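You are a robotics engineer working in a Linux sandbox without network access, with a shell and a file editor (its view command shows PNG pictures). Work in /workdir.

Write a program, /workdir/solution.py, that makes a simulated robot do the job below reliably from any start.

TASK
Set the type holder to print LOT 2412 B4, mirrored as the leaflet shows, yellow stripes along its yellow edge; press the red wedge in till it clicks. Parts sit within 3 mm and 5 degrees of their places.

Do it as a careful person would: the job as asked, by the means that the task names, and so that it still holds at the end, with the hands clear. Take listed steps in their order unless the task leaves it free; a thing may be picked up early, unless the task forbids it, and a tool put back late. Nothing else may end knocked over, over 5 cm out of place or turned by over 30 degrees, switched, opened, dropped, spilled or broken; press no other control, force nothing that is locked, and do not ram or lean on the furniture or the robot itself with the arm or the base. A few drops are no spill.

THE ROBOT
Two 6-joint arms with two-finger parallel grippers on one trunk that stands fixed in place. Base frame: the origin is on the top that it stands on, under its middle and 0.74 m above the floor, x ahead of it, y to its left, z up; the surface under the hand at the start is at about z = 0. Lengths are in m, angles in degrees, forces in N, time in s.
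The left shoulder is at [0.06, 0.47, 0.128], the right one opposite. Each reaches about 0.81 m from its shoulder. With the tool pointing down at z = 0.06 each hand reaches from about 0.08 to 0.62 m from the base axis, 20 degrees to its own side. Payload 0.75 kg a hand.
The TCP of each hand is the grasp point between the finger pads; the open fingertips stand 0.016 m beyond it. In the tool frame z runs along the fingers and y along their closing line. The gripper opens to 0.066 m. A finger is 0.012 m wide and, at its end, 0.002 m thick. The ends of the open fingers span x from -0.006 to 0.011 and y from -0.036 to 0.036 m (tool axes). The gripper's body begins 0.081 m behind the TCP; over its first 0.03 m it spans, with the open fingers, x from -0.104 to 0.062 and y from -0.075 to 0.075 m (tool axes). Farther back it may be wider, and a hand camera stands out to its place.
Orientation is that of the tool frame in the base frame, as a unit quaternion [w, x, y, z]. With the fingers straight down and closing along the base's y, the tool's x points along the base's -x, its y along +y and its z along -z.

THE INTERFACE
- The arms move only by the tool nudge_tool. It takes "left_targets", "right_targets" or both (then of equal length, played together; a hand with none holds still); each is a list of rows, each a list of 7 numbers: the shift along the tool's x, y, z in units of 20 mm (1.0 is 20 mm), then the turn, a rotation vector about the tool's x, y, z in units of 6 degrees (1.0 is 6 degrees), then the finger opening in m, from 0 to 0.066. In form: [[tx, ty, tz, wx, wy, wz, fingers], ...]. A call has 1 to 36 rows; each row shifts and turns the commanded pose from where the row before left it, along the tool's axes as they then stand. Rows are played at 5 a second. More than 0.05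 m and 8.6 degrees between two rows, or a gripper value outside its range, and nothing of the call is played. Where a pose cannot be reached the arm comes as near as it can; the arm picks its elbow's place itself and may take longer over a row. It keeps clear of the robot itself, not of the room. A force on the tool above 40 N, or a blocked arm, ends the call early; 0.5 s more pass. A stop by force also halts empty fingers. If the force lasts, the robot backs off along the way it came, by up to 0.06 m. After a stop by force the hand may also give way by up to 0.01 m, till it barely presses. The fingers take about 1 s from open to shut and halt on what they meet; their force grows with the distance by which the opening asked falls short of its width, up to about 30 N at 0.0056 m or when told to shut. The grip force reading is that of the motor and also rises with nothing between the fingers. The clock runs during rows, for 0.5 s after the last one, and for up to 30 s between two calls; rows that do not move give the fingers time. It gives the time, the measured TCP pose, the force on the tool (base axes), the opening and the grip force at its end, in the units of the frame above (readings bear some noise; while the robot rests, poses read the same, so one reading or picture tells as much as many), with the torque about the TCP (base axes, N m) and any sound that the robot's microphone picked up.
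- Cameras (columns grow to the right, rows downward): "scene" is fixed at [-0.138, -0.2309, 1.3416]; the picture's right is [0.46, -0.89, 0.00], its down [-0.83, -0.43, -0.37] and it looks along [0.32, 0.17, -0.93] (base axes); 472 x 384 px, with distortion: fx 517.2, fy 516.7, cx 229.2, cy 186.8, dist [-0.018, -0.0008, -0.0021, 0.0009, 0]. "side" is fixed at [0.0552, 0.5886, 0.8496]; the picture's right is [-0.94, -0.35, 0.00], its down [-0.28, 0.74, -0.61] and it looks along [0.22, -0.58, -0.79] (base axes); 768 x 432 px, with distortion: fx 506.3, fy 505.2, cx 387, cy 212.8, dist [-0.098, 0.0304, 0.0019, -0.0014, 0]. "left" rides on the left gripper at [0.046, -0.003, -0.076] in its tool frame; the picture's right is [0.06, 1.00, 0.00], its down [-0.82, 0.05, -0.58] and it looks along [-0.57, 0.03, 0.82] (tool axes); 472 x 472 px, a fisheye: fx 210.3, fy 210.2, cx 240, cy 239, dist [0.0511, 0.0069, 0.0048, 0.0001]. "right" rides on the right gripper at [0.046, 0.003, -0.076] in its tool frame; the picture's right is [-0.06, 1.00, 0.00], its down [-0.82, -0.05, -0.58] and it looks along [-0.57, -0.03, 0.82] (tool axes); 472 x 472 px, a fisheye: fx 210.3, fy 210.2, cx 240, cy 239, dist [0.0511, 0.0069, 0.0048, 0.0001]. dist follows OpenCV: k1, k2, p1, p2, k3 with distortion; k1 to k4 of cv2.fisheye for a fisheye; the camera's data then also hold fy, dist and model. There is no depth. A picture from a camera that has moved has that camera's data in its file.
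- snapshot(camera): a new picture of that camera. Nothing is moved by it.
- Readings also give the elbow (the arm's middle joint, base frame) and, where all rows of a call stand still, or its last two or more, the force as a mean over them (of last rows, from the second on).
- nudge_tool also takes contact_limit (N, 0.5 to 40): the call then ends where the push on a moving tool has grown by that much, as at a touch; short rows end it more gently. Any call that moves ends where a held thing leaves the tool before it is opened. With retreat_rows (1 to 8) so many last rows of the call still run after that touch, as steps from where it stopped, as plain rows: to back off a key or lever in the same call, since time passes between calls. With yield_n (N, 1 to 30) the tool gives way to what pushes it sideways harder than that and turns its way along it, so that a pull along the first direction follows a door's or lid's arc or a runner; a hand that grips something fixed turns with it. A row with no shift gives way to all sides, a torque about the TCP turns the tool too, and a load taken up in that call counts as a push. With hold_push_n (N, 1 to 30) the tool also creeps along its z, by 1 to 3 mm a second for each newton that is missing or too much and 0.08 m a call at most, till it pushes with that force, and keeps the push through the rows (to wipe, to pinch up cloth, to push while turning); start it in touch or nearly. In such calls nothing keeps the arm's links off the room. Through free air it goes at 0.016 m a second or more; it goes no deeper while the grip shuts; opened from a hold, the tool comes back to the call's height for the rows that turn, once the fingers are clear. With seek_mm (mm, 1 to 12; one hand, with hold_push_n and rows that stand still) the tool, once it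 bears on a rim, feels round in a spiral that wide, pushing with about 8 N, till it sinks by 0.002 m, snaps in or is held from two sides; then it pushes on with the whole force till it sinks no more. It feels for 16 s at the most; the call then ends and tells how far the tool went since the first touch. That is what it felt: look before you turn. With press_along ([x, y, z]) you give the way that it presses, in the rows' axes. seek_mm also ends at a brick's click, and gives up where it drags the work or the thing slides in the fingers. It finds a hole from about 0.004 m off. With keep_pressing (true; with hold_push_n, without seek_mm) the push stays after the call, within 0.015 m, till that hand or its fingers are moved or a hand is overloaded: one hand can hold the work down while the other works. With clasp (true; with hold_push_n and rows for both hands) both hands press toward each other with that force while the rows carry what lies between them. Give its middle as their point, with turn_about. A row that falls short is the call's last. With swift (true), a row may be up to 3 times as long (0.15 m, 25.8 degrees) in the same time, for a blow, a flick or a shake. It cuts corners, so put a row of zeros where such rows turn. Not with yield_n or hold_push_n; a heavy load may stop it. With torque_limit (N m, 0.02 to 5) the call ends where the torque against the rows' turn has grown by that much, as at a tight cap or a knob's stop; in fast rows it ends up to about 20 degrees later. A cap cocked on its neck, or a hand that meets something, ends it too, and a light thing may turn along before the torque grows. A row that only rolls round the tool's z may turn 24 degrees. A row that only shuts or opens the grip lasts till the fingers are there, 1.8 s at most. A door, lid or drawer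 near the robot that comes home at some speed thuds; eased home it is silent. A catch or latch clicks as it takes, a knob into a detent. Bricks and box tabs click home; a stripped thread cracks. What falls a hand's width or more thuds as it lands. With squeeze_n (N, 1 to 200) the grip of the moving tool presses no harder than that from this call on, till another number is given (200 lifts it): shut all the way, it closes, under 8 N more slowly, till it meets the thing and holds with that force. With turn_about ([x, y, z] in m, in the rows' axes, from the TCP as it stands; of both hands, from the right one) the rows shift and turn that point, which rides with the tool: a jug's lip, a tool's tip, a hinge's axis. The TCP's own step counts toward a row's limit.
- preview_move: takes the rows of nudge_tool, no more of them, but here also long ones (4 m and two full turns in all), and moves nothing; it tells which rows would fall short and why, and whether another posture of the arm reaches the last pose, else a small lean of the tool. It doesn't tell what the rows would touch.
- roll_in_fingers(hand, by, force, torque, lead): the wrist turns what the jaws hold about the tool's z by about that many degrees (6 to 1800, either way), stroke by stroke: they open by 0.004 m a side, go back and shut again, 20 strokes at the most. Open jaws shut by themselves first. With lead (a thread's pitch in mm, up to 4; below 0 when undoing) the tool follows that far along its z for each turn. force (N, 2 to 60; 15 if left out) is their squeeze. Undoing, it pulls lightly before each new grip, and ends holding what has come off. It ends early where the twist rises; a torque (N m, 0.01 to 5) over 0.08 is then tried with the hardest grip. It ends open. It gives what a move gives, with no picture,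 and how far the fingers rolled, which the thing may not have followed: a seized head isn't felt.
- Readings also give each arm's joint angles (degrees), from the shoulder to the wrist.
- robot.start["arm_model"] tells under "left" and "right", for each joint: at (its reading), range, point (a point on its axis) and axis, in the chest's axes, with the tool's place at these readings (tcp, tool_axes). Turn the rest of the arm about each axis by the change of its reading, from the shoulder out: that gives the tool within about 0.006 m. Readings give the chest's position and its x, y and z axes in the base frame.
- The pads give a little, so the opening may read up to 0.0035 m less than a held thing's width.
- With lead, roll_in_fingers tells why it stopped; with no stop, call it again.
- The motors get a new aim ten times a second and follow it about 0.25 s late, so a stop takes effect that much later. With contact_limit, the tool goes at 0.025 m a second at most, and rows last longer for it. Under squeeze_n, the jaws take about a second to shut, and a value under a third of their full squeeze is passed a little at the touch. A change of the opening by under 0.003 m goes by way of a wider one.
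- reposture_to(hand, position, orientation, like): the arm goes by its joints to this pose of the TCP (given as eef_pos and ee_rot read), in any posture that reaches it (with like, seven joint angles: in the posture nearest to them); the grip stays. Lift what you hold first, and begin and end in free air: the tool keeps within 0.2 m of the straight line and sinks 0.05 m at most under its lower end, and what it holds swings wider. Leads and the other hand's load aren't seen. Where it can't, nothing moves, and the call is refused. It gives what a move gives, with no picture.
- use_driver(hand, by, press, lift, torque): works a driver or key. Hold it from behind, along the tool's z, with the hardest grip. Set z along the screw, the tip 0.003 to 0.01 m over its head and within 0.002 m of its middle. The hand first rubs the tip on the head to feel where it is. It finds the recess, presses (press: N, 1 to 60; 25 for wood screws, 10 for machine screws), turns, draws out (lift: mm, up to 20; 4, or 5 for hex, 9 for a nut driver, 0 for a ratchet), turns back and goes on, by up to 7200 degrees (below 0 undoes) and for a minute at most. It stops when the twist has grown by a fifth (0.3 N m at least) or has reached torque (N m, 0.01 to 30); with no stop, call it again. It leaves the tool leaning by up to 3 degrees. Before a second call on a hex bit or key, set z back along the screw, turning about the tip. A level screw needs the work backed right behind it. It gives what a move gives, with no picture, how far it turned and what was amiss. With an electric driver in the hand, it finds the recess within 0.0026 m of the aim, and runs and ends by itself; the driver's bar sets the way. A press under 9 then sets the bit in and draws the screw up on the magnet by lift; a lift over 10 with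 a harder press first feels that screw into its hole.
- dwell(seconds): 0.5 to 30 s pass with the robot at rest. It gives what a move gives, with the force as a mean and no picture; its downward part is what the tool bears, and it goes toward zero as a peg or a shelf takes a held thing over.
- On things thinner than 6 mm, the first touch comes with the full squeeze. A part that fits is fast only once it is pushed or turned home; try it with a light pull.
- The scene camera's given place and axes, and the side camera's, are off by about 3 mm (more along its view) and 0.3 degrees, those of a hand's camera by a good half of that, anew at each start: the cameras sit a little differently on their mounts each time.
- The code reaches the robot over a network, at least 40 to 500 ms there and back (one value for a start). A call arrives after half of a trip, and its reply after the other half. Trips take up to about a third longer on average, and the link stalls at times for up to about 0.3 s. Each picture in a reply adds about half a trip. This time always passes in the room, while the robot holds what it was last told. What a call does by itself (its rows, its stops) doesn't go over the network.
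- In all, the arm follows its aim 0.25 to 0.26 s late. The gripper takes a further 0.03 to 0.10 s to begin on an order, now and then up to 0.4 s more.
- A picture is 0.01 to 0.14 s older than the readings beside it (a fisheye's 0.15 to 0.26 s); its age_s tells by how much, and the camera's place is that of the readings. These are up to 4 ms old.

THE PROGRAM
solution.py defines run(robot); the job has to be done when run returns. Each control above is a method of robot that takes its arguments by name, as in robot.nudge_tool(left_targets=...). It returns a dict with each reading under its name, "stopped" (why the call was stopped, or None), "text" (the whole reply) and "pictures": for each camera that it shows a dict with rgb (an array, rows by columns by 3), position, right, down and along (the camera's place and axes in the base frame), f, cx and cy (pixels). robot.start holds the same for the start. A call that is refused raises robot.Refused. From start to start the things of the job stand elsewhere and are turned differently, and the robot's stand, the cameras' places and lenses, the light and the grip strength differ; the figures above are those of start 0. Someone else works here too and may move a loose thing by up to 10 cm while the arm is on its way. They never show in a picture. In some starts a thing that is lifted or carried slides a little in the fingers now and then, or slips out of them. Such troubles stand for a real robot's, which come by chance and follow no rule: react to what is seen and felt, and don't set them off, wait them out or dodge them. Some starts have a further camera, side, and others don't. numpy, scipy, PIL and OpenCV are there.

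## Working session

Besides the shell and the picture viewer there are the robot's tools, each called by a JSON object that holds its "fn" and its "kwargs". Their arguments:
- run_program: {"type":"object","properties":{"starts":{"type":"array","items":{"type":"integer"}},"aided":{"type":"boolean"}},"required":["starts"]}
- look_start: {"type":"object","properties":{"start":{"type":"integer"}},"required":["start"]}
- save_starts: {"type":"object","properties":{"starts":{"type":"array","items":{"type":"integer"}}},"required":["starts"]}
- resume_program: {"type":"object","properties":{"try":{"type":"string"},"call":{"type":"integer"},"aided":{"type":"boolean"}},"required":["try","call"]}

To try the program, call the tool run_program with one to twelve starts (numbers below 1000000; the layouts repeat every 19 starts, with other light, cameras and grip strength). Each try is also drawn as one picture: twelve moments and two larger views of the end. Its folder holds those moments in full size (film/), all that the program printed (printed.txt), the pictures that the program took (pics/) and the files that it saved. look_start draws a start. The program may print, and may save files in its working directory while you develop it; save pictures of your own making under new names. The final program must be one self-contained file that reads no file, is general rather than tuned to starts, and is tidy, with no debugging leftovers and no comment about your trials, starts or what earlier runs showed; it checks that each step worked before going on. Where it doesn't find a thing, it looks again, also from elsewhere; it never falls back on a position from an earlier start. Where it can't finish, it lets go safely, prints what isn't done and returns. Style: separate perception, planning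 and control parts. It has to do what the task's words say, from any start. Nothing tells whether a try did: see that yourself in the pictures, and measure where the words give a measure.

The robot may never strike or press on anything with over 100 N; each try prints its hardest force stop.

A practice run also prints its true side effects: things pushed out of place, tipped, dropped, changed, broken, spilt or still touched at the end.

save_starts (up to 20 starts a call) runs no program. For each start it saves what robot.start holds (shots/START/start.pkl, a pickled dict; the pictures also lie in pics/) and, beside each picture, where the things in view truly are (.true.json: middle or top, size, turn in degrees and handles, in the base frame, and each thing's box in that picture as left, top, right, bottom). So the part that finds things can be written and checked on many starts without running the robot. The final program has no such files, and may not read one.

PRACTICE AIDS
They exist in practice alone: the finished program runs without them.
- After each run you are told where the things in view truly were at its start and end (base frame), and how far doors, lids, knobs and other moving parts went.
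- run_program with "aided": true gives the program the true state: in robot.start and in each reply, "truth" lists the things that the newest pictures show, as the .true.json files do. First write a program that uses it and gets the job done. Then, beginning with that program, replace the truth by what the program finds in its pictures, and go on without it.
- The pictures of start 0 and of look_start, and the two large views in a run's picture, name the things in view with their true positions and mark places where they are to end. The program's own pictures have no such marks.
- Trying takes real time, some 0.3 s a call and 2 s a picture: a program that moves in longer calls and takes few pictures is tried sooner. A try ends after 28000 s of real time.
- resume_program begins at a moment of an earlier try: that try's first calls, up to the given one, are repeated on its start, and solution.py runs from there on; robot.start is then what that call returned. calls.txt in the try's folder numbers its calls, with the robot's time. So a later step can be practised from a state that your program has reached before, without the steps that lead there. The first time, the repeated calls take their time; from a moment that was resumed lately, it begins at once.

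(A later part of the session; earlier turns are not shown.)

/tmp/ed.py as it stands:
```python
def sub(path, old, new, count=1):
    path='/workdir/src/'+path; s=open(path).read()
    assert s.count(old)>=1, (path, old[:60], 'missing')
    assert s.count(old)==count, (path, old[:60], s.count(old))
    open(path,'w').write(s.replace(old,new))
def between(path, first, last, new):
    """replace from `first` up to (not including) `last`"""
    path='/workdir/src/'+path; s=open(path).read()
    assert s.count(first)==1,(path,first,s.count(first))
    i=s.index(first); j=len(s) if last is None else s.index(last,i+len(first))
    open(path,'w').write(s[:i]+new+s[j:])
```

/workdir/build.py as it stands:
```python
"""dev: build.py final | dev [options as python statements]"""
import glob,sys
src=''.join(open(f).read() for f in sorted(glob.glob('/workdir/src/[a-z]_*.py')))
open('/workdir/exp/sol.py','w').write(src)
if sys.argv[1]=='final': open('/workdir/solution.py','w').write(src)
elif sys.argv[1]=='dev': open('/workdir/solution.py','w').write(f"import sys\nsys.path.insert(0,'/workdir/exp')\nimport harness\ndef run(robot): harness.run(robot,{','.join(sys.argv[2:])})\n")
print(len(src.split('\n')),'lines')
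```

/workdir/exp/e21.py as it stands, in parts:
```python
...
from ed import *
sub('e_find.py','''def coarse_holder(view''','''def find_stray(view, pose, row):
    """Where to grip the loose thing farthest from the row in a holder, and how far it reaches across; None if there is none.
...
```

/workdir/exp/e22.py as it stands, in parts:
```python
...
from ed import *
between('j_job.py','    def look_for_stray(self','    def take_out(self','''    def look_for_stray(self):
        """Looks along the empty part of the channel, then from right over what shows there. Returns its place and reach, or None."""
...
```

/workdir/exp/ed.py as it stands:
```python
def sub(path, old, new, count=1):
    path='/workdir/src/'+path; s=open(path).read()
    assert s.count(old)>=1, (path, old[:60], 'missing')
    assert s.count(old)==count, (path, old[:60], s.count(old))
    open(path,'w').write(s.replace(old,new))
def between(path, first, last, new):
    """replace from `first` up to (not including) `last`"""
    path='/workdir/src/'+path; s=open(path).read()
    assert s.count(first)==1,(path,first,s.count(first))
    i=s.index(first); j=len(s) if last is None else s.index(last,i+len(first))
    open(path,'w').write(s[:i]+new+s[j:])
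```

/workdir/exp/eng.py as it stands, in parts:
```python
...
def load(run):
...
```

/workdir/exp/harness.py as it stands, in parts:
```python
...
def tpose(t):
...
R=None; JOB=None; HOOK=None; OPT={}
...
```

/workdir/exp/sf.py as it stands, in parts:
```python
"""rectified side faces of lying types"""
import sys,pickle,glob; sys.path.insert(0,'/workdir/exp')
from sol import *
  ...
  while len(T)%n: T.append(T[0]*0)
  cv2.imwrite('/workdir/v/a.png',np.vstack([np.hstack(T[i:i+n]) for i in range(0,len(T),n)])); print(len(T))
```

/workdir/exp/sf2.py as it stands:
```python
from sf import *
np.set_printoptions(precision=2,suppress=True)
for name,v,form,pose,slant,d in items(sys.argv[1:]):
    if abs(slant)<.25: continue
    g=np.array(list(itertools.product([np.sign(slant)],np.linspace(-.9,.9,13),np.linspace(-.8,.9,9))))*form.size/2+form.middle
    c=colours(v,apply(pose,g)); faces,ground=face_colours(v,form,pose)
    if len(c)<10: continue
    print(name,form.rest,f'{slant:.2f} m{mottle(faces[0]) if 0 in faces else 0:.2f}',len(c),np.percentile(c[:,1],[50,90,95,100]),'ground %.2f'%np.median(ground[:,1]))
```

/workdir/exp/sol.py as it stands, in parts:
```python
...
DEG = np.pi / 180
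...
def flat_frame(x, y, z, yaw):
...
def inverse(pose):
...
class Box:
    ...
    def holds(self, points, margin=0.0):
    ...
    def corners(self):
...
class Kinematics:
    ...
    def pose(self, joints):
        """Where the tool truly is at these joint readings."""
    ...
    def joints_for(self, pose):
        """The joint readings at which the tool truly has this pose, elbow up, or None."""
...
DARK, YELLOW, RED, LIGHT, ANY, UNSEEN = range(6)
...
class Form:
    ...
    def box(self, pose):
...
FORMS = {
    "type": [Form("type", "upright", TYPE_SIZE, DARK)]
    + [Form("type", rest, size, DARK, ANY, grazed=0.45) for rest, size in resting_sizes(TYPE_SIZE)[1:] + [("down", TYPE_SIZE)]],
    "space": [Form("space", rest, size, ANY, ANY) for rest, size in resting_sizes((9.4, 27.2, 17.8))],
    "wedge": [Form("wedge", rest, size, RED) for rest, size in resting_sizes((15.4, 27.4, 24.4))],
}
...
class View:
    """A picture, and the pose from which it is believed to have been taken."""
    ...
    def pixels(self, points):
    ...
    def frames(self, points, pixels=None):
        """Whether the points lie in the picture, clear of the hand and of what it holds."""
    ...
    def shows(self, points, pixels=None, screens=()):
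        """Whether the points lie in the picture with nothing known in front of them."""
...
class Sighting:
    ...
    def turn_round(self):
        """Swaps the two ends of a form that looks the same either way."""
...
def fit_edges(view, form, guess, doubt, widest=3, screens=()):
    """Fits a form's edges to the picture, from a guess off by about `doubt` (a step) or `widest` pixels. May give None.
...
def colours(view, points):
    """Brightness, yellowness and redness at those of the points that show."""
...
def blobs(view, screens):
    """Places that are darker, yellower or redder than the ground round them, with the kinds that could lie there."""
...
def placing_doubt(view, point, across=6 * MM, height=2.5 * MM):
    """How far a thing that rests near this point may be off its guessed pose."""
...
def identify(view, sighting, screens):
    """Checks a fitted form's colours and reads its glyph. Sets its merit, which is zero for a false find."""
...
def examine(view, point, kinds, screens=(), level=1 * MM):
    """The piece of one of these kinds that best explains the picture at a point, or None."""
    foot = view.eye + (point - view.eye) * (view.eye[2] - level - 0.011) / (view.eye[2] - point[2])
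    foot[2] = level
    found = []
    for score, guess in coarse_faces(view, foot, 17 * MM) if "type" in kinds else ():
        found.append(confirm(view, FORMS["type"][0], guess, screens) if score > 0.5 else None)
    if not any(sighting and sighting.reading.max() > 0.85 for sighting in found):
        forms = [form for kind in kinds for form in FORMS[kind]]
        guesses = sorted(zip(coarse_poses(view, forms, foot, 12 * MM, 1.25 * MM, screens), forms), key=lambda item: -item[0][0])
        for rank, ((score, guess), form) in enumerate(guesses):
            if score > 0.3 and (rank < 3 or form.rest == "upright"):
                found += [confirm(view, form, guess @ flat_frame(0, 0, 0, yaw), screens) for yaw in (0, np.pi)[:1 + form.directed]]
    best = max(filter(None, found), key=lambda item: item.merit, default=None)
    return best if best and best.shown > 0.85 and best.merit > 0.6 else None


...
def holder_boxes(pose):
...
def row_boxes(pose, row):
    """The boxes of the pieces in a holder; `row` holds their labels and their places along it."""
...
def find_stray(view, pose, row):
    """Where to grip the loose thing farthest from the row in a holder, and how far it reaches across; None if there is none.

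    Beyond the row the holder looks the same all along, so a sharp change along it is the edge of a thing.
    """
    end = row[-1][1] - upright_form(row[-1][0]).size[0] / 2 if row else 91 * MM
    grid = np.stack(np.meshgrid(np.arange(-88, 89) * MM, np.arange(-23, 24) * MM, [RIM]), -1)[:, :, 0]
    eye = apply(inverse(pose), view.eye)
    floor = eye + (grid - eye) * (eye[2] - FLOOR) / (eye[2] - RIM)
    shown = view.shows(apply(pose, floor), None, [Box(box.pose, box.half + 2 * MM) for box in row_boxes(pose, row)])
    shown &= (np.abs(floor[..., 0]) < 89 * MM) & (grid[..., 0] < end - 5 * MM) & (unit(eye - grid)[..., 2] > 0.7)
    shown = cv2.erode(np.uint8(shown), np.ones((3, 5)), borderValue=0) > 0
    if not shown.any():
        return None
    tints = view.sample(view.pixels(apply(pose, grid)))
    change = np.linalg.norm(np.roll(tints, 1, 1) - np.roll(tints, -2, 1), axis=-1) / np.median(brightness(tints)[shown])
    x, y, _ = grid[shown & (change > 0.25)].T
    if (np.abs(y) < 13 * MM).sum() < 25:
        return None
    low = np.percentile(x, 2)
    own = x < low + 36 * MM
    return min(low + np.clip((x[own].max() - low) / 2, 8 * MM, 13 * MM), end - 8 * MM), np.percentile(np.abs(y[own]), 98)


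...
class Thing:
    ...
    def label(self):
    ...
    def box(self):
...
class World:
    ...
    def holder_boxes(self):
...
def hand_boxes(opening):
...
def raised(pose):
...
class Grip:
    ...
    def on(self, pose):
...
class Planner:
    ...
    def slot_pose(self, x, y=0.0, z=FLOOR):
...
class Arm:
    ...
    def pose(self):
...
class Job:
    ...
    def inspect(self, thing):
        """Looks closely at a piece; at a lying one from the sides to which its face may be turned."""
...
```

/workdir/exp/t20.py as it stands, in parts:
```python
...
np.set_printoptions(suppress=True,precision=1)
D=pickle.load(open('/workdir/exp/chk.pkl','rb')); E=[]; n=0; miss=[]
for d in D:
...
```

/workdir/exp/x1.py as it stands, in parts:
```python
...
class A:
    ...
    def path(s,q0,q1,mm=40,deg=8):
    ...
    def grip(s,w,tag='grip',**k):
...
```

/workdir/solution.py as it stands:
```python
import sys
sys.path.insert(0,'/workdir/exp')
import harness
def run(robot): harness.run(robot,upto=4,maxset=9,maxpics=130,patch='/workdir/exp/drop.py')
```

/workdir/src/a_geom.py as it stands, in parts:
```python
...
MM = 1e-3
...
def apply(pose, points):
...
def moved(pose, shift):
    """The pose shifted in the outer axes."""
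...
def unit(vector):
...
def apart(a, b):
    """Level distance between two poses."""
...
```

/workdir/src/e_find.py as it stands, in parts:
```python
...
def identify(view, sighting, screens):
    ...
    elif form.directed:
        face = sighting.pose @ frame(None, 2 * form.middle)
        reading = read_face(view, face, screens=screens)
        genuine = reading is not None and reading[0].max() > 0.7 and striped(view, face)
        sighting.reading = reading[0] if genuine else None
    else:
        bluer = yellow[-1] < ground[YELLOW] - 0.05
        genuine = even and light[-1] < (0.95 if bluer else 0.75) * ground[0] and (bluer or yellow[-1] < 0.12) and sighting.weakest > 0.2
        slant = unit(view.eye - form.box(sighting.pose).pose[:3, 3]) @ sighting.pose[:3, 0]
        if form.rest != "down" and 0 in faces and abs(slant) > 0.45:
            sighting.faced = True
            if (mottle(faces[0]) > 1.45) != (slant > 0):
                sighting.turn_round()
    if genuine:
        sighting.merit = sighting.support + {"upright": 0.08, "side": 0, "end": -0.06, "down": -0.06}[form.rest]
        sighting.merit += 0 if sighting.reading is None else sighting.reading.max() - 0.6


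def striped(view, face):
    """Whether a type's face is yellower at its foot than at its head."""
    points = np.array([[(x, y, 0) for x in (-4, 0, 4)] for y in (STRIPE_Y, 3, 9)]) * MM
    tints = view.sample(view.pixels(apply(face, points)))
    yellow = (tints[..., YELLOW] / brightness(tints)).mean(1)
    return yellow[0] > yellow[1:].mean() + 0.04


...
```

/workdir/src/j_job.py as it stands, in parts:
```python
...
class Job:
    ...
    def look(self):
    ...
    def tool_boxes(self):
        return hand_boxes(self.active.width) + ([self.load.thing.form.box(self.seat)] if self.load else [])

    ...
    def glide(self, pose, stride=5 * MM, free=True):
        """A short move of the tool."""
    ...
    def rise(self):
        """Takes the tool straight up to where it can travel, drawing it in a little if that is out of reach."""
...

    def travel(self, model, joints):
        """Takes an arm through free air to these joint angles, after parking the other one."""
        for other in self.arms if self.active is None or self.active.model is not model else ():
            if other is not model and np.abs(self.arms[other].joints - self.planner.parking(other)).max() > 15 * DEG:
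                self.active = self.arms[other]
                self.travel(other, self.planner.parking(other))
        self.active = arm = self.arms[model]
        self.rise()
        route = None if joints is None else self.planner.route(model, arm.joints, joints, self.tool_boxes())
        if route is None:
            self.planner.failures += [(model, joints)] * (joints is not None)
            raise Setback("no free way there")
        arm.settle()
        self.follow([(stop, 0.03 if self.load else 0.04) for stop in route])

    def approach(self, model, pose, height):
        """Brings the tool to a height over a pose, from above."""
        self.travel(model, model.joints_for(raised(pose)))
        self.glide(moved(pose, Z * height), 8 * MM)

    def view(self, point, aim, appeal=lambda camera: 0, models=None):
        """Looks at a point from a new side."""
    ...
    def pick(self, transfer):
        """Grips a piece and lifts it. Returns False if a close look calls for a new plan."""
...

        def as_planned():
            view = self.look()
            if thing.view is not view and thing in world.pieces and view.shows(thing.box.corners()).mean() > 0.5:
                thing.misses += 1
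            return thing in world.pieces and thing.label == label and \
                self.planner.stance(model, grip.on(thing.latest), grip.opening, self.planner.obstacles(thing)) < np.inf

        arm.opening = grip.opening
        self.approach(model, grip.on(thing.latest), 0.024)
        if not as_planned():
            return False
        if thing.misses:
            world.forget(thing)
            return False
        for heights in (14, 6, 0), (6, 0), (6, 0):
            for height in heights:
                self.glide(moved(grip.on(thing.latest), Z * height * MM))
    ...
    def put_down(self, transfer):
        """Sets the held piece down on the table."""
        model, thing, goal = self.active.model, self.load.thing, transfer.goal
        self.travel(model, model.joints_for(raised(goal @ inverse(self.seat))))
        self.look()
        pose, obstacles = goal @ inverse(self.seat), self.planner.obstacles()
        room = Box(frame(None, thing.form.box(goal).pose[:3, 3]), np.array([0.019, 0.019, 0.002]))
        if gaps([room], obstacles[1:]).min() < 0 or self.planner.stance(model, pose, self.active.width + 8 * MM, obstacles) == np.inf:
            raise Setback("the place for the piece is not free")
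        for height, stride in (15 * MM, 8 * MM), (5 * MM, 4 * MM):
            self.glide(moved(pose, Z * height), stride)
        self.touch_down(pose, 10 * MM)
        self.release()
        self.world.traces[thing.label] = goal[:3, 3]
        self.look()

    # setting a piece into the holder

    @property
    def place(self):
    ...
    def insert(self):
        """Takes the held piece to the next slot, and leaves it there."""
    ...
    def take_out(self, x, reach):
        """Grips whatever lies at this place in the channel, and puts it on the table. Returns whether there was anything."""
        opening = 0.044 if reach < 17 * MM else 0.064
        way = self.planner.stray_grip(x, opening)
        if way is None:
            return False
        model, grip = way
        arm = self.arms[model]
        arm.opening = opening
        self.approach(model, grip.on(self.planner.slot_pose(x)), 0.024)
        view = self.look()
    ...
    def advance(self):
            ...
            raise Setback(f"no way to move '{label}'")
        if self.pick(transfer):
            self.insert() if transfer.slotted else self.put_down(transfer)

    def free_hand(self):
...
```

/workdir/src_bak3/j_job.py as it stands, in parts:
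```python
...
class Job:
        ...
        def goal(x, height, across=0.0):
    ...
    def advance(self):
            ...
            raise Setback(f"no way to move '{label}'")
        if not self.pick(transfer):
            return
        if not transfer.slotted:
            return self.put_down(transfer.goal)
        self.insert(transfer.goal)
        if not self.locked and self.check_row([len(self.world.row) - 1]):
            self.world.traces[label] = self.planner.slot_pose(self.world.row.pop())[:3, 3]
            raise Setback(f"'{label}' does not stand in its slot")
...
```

```bash
cd /workdir; cat > exp/e23.py <<'E'
from ed import *
between('e_find.py','        slant = unit(view.eye - form.box(sighting.pose)','    if genuine:\n','''        if form.rest != "down":
            find_front(view, sighting, ground[YELLOW])
''')
sub('e_find.py','''def striped(view, face):''','''def find_front(view, sighting, ground):
    """Turns a lying type's sighting so that its x leaves the printed face, if that face or the one opposite shows."""
    form = sighting.form
    slant = unit(view.eye - form.box(sighting.pose).pose[:3, 3]) @ sighting.pose[:3, 0]
    grid = np.array(list(itertools.product([np.sign(slant)], np.linspace(-0.9, 0.9, 13), np.linspace(-0.8, 0.9, 9))))
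    flank = colours(view, apply(sighting.pose, grid * form.size / 2 + form.middle))
    sighting.faced = abs(slant) > 0.38 and len(flank) > 0.9 * len(grid)
    if sighting.faced and (np.percentile(flank[:, YELLOW], 95) > ground + 0.15) != (slant > 0):
        sighting.turn_round()


def striped(view, face):''')
sub('j_job.py','''        return hand_boxes(self.active.width) + (''','''        return hand_boxes(max(self.active.width, self.active.opening)) + (''')
sub('j_job.py','''    def travel(self, model, joints):
        """Takes an arm through free air to these joint angles, after parking the other one."""''','''    def travel(self, model, joints, opening=0.066):
        """Takes an arm through free air to these joint angles, after parking the other one. Empty fingers open on the way."""''')
sub('j_job.py','''        self.rise()
        route = None if''','''        self.rise()
        arm.opening = arm.opening if self.load else opening
        route = None if''')
sub('j_job.py','''    def approach(self, model, pose, height):
        """Brings the tool to a height over a pose, from above."""
        self.travel(model, model.joints_for(raised(pose)))
        self.glide(moved(pose, Z * height), 8 * MM)''','''    def approach(self, model, pose, opening):
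        """Brings the open fingers from above to just over a pose."""
        self.travel(model, model.joints_for(raised(pose)), opening)
        self.glide(moved(pose, Z * 0.024), 8 * MM)''')
sub('j_job.py','''        arm.opening = grip.opening
        self.approach(model, grip.on(thing.latest), 0.024)''','''        self.approach(model, grip.on(thing.latest), grip.opening)''')
sub('j_job.py','''        arm.opening = opening
        self.approach(model, grip.on(self.planner.slot_pose(x)), 0.024)''','''        self.approach(model, grip.on(self.planner.slot_pose(x)), opening)''')
sub('j_job.py','''        self.world.traces[thing.label] = goal[:3, 3]
        self.look()
''','''        self.world.traces[thing.label] = goal[:3, 3]
        self.look()
        for _ in range(2):
            if not any(apart(piece.latest, goal) < 0.025 for piece in self.world.pieces):
                self.view(goal[:3, 3], np.array([0.03, 0, 0.1]), models=[model])
''')
sub('j_job.py','''        if self.pick(transfer):
            self.insert() if transfer.slotted else self.put_down(transfer)
''','''        if not self.pick(transfer):
            return
        if transfer.slotted:
            self.insert()
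        else:
            self.put_down(transfer)
''')
E
cd exp; python3 e23.py; cd ..; python3 build.py none; grep -n "def apart" -A6 src/a_geom.py; grep -n "def hides" -A14 src/a_geom.py; cat exp/rp2.out; grep -n "DROP\|FELL\|look#" runs/020_start42/trace.txt | tail -75 | head -24 | cut -c1-170
```

```text
2297 lines
93:def apart(a, b):
94-    """Level distance between two poses."""
95-    return math.hypot(a[0, 3] - b[0, 3], a[1, 3] - b[1, 3])
96-
97-
98-def spread(shift, angle):
99-    """Covariance of a step, from its deviations in mm and degrees."""
111:    def hides(self, eye, points, margin=0.0):
112-        """Whether the lines from the eye to the points pass through the box."""
113-        back = inverse(self.pose)
114-        start = apply(back, eye)
115-        way = apply(back, points) - start
116-        way[np.abs(way) < 1e-9] = 1e-9
117-        reach = np.sign(way) * (self.half + margin)
118-        enter, leave = ((-reach - start) / way).max(-1), ((reach - start) / way).min(-1)
119-        return (enter < leave) & (enter < 1) & (leave > 0)
120-
121-    def corners(self):
122-        return apply(self.pose, np.array(list(itertools.product((-1, 1), repeat=3))) * self.half)
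123-
124-    def placed(self, pose):
125-        return Box(pose @ self.pose, self.half)
126:[149 348s] look#43 as_pla l [208 -58 55] d=0.5/0.16 None:end H[289.2 10.7 0.0 -90.5]
130:[153 354s] look#44 as_pla l [207 -59 27] d=0.5/0.16 None:end
134:[157 362s] look#45 put_do l [142 90 87] d=0.5/0.16 8,T,space,7 load seat[9.9 0.2 23.4] p-34
142:[166 376s] look#46 put_do l [139 88 86] d=0.5/0.16 8,T,space,7,O
146:[175 385s] look#47 as_pla l [137 99 54] d=0.6/0.16 T,space,O H[289.1 10.7 0.0 -90.5]
150:[180 392s] look#48 as_pla l [139 98 28] d=0.6/0.16 T,space,O H[289.2 10.7 0.0 -90.6]
154:[185 400s] look#49 look_a l [287 -52 81] d=0.4/0.15 5,3 H[289.1 11.4 0.0 -90.6] load seat[5.4 0.0 28.8] p-12 inH[63.9 -2.1 51.7 0.1] err[1.0 1.0 -1.3] tilt 1/2
159:[189 406s] look#50 look_a l [287 -50 56] d=0.4/0.15 5,3 H[289.0 11.3 0.0 -90.5] load seat[5.3 0.1 28.4] p-12 inH[61.7 -1.1 27.3 -0.3] err[0.8 0.8 -0.7] tilt 0/2
166:[195 415s] look#51 look_a l [289 -55 42] d=0.4/0.15 5,3 H[289.2 11.3 0.0 -90.6] load seat[5.5 0.1 28.0] p-12 inH[67.0 0.5 13.9 0.3] err[-0.1 1.5 -0.1] tilt 0/2
173:[200 423s] look#52 check_ l [288 -54 81] d=0.4/0.15 5,3 H[288.9 11.2 0.0 -90.5]
177:[203 432s] look#53 as_pla l [216 119 50] d=0.5/0.16 2,8,T,7 H[289.3 9.1 0.0 -90.2]
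181:[207 438s] look#54 as_pla l [218 117 28] d=0.5/0.16 T
184:[210 442s] look#55 as_pla l [216 117 28] d=0.5/0.16 T
189:[214 451s] DROP T [-37.0 25.0]
192:[217 455s] FELL [('T', [32, 37, 8], 90)]
196:[220 458s] look#56 check_ l [315 7 87] d=0.4/0.16 2,space H[289.2 10.7 0.0 -90.6]
198:[222 462s] look#57 view l [289 72 123] d=0.4/0.16 2,B,space H[289.3 10.8 0.0 -90.6]
199:[224 469s] look#58 search l [124 129 166] d=0.6/0.15 2,space H[289.2 11.1 0.0 -90.7]
200:[226 474s] look#59 search l [206 40 158] d=0.5/0.15 2,space H[289.0 10.7 0.0 -90.4]
201:[228 481s] look#60 search l [51 235 163] d=0.7/0.16  H[289.2 10.7 0.0 -90.5]
202:[230 486s] look#61 search l [327 62 149] d=0.4/0.15 8,3,7 H[289.1 10.8 0.0 -90.5]
203:[232 496s] look#62 search l [-2 110 146] d=0.6/0.17 space
204:[234 502s] look#63 search l [357 14 155] d=0.5/0.15 B,8,space,4 H[289.4 10.9 0.0 -90.4]
205:[236 510s] look#64 search l [225 241 162] d=0.5/0.15 2,1 H[289.2 11.4 0.0 -90.5]
```

```bash
cd /workdir; cat > exp/t26.py <<'E'
import sys,pickle,glob; sys.path.insert(0,'/workdir/exp')
import sol as S
from sol import *
np.set_printoptions(precision=2,suppress=True)
D=pickle.load(open('/workdir/exp/lying_020_start42.pkl','rb')); T=[]
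for d in D:
    if not 56<=d['n']<=115: continue
    v=View(d['pic'],d['pose'],d['doubt']); v.fingers=d['fingers']
    p=apply(d['holder'],np.array([32,37,8])*MM); sc=holder_boxes(d['holder'])+row_boxes(d['holder'],d['row'])
    r=p-v.eye
    if not v.frames(p[None])[0] or np.linalg.norm(r)>.33: continue
    b=[x for x in blobs(v,sc) if np.linalg.norm((x[0]-p)[:2])<.025]
    pose=d['holder']@flat_frame(.032,.037,0,0); out=[]
    for yaw in 0,np.pi/2:
        s=fit_edges(v,FORMS['type'][1],pose@flat_frame(0,0,0,yaw),placing_doubt(v,p),screens=sc)
        if s: identify(v,s,sc); out.append(np.array([s.support,s.weakest,s.shown,s.merit]))
    print(d['n'],'eye in H',(apply(inverse(d['holder']),v.eye)*1e3).round(),'blobs',[k for _,k in b],out)
    c=v.pixels(p[None])[0].round().astype(int); im=np.pad(d['pic']['rgb'][...,::-1],((40,40),(40,40),(0,0)))[c[1]:c[1]+80,c[0]:c[0]+80]
    im=cv2.resize(im,None,fx=2.5,fy=2.5,interpolation=cv2.INTER_CUBIC); cv2.putText(im,str(d['n']),(2,14),0,.5,(0,255,0),2); T.append(im)
T=T[:21]
while len(T)%7: T.append(T[0]*0)
cv2.imwrite('/workdir/v/a.png',np.vstack([np.hstack(T[i:i+7]) for i in range(0,len(T),7)]))
E
python3 exp/t26.py | head -24; cat exp/rp2.out
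```

```text
56 eye in H [ 48.  29. 160.] blobs [['type']] [array([0.24, 0.  , 0.7 , 0.  ]), array([0.48, 0.36, 0.7 , 0.48])]
57 eye in H [-18.   2. 196.] blobs [['type']] [array([0.25, 0.07, 0.65, 0.  ]), array([0.69, 0.63, 0.7 , 0.69])]
61 eye in H [-48.  -4. 222.] blobs [['type']] [array([0.23, 0.1 , 0.7 , 0.  ]), array([0.82, 0.81, 0.65, 0.82])]
63 eye in H [-28. 106. 227.] blobs [['type']] [array([0.45, 0.25, 0.5 , 0.  ]), array([0.72, 0.56, 0.5 , 0.  ])]
72 eye in H [127.  14. 232.] blobs [['type']] [array([0.54, 0.17, 0.7 , 0.  ]), array([0.45, 0.23, 0.7 , 0.45])]
80 eye in H [209.   4. 204.] blobs [['type'], ['type']] [array([0.38, 0.22, 0.76, 0.  ]), array([0.59, 0.  , 0.74, 0.  ])]
85 eye in H [ 29. -75. 227.] blobs [['type']] [array([0.4 , 0.16, 0.6 , 0.  ]), array([0.84, 0.81, 0.6 , 0.  ])]
95 eye in H [-161.   89.  225.] blobs [['type']] [array([0.46, 0.  , 0.38, 0.  ]), array([0.67, 0.41, 0.41, 0.  ])]
109 eye in H [ 63. 114. 239.] blobs [['type']] [array([0.34, 0.  , 0.75, 0.  ]), array([0.55, 0.11, 0.7 , 0.  ])]
111 eye in H [210.   2. 205.] blobs [['type'], ['type']] [array([0.47, 0.13, 0.72, 0.  ]), array([0.44, 0.  , 0.74, 0.  ])]
```

View /workdir/v/a.png

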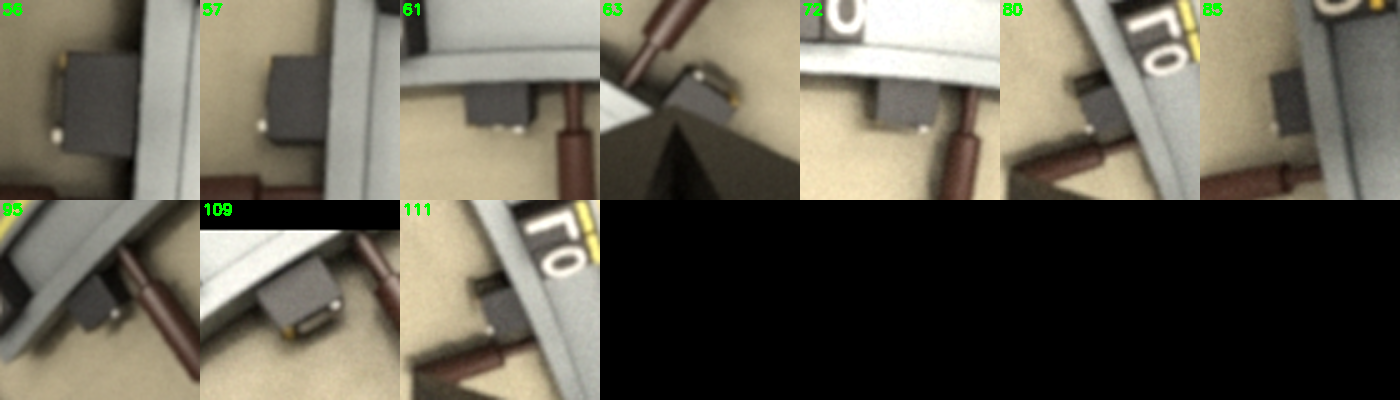

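```bash
cd /workdir; cat > exp/e24.py <<'E'
from ed import *
sub('e_find.py','''    return best if best and best.shown > 0.85 and best.merit > 0.6 else None''','''    return best if best and best.merit > 0.6 and (best.shown > 0.85 or view.shows(best.form.box(best.pose).corners()).all()) else None''')
E
cd exp; python3 e24.py; cd ..; python3 build.py none; cat > exp/t27.py <<'E'
import sys,pickle,glob; sys.path.insert(0,'/workdir/exp')
import sol as S, harness as H
from sol import *
for run in sys.argv[1:]:
  D=pickle.load(open(f'/workdir/exp/lying_{run}.pkl','rb'))
  for d in D:
    if d['holder'] is None or d['doubt'][1]>.6*DEG: continue
    v=View(d['pic'],d['pose'],d['doubt']); v.fingers=d['fingers']
    if d['load'] is not None: v.load=Box(*d['load'])
    sc=holder_boxes(d['holder'])+row_boxes(d['holder'],d['row'])
    for p,k in blobs(v,sc):
        if not any(b.holds(p,.04) for b in sc): continue
        s=examine(v,p,k,sc)
        if s and s.shown<=.85:
            t=min([t for t in d['truth'] if H.label(t)],key=lambda t:np.linalg.norm(t['centre'][:2]-s.pose[:2,3]),default=None)
            print(run,d['n'],s.form.kind,s.form.rest,'m%.2f sh%.2f'%(s.merit,s.shown),(apply(inverse(d['holder']),s.pose[:3,3])*1e3).round(),t and (H.label(t),t['tilt'],round(np.linalg.norm(t['centre'][:2]-s.pose[:2,3])*1e3)))
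E
export OMP_NUM_THREADS=1 OPENBLAS_NUM_THREADS=1; time python3 exp/t27.py 020_start42 020_start59 020_start61 020_start63 020_start65; cat exp/rp2.out | grep looks
```

```text
2297 linesTraceback (most recent call last):
  File "/workdir/exp/t27.py", line 16, in <module>
    print(run,d['n'],s.form.kind,s.form.rest,'m%.2f sh%.2f'%(s.merit,s.shown),(apply(inverse(d['holder']),s.pose[:3,3])*1e3).round(),t and (H.label(t),t['tilt'],round(np.linalg.norm(t['centre'][:2]-s.pose[:2,3])*1e3)))
    ~~~~~^^^^^^^^^^^^^^^^^^^^^^^^^^^^^^^^^^^^^^^^^^^^^^^^^^^^^^^^^^^^^^^^^^^^^^^^^^^^^^^^^^^^^^^^^^^^^^^^^^^^^^^^^^^^^^^^^^^^^^^^^^^^^^^^^^^^^^^^^^^^^^^^^^^^^^^^^^^^^^^^^^^^^^^^^^^^^^^^^^^^^^^^^^^^^^^^^^^^^^^^^^^^^^^^^
  File "/workdir/exp/harness.py", line 51, in echo
    say('PRINT',*a)
    ~~~^^^^^^^^^^^^
  File "/workdir/exp/harness.py", line 49, in say
    def say(*a): print(f'[{R.n} {R.t:.0f}s]',*a,flush=True,file=OUT)
                           ^^^
AttributeError: 'NoneType' object has no attribute 'n'

real	0m13.550s
user	0m11.260s
sys	0m0.416s
```

```bash
cd /workdir; sed -i 's/^from sol import \*$/from sol import *\nfrom builtins import print/' exp/t27.py; export OMP_NUM_THREADS=1 OPENBLAS_NUM_THREADS=1; time python3 exp/t27.py 020_start42 020_start59 020_start61 020_start63 020_start65; cat exp/rp2.out | grep looks
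```

```text
020_start42 57 type side m0.75 sh0.65 [29.0 35.0 3.0] ('T', 90, 4)
020_start42 61 type side m0.82 sh0.65 [31.0 36.0 1.0] ('T', 90, 3)
020_start42 85 type down m0.78 sh0.67 [32.0 36.0 0.0] ('T', 90, 2)
017_start43 6 looks
017_start52 13 looks
real	2m7.464s
user	1m52.538s
sys	0m1.410s
```

```bash
cd /workdir; cat > exp/t28.py <<'E'
import sys,pickle; sys.path.insert(0,'/workdir/exp')
import sol as S
from sol import *
import inspect
src=inspect.getsource(S.find_stray).replace("    if (np.abs(y) < 13 * MM).sum() < 25:","    return (np.abs(y) < 13 * MM).sum(),(y>=13*MM).sum(),(y<=-13*MM).sum()\n    if 0:")
exec(src,S.__dict__)
D=pickle.load(open('/workdir/exp/chk.pkl','rb')); R=[]
for d in D:
    v=View(d['picture'],d['pose']); v.fingers=d['fingers']
    bad=len(d['inside'])!=len(d['row']) or any(a[2]>10 for a in d['inside'])
    s=S.find_stray(v,d['holder'],d['row'])
    if s and not bad: R.append(s)
    if s and max(s)>8: print(d['name'],bad,s)
print(len(R),np.percentile(R,[50,90,99,100],0))
import harness as H
from builtins import print
for run in '020_start59',:
  for d in pickle.load(open(f'/workdir/exp/lying_{run}.pkl','rb')):
    hs=[h for h in d['truth'] if 'holder' in h['name']]
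    if not hs or d['load'] is not None or d['holder'] is None: continue
    ins=[(H.label(t),(apply(inverse(H.tpose(hs[0])),t['centre'])*1e3).round().tolist()) for t in d['truth'] if H.label(t)]
    ins=[a for a in ins if abs(a[1][0])<103 and 10<abs(a[1][1])<26]
    v=View(d['pic'],d['pose']); v.fingers=d['fingers']
    if ins: print(d['n'],ins,S.find_stray(v,d['holder'],d['row']))
E
python3 exp/t28.py
```

```text
017_start38:79 False (np.int64(37), np.int64(16), np.int64(0))
017_start42:214 False (np.int64(76), np.int64(0), np.int64(5))
017_start42:556 True (np.int64(18), np.int64(0), np.int64(4))
017_start42:722 True (np.int64(146), np.int64(18), np.int64(3))
017_start43:44 False (np.int64(71), np.int64(24), np.int64(2))
017_start43:233 False (np.int64(44), np.int64(0), np.int64(0))
017_start43:304 False (np.int64(46), np.int64(0), np.int64(0))
017_start52:197 False (np.int64(6), np.int64(0), np.int64(15))
017_start53:93 False (np.int64(29), np.int64(0), np.int64(4))
017_start53:361 True (np.int64(38), np.int64(6), np.int64(0))
017_start53:411 True (np.int64(100), np.int64(19), np.int64(20))
019_start63:78 False (np.int64(72), np.int64(0), np.int64(27))
019_start63:182 True (np.int64(111), np.int64(7), np.int64(3))
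134 [[ 0.    0.    0.  ]
 [ 0.    0.    0.  ]
 [71.67 10.72 11.7 ]
 [76.   24.   27.  ]]
117 [('space', [19.0, 22.0, 31.0])] (np.int64(36), np.int64(51), np.int64(5))
118 [('space', [19.0, 22.0, 31.0])] (np.int64(7), np.int64(75), np.int64(0))
119 [('space', [19.0, 22.0, 31.0])] None
120 [('space', [19.0, 22.0, 31.0])] None
```

```bash
cd /workdir; cat > exp/e25.py <<'E'
from ed import *
sub('e_find.py','''    if (np.abs(y) < 13 * MM).sum() < 25:''','''    if (np.abs(y) < 13 * MM).sum() < 25 and len(y) < 45:''')
E
cd exp; python3 e25.py; cd ..; cat exp/rp2.out | grep looks; cd exp; python3 sf2.py 01 | sort -k4; cd ..
```

```text
017_start43 6 looks
017_start52 13 looks
52:10 side -0.28 m0.00 117 [0.07 0.31 0.36 0.4 ] ground 0.08
52:35 side -0.76 m1.08 117 [0.04 0.07 0.08 0.1 ] ground 0.11
52:15 side 0.32 m1.36 117 [0.07 0.09 0.09 0.1 ] ground 0.11
52:3 side 0.38 m1.41 115 [0.03 0.08 0.09 0.1 ] ground 0.10
52:29 side -0.53 m1.44 117 [0.   0.07 0.08 0.09] ground 0.10
43:5 side -0.34 m1.61 117 [0.06 0.33 0.41 0.45] ground 0.09
52:34 side 0.59 m1.63 117 [0.03 0.09 0.1  0.11] ground 0.11
52:38 side 0.86 m2.42 117 [0.1  0.46 0.5  0.61] ground 0.10
52:31 side 0.44 m2.54 117 [0.07 0.4  0.49 0.59] ground 0.10
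43:34 side 0.51 m2.59 117 [0.07 0.43 0.49 0.63] ground 0.09
52:30 side 0.35 m3.19 117 [0.07 0.37 0.44 0.47] ground 0.10
52:37 side 0.75 m3.43 117 [0.11 0.49 0.54 0.59] ground 0.10
```

```bash
cd /workdir; pkill -f rp2.py; pkill xargs; python3 build.py dev maxset=12 maxpics=200; cp -r src src_bak4
```

```text
2297 lines
```

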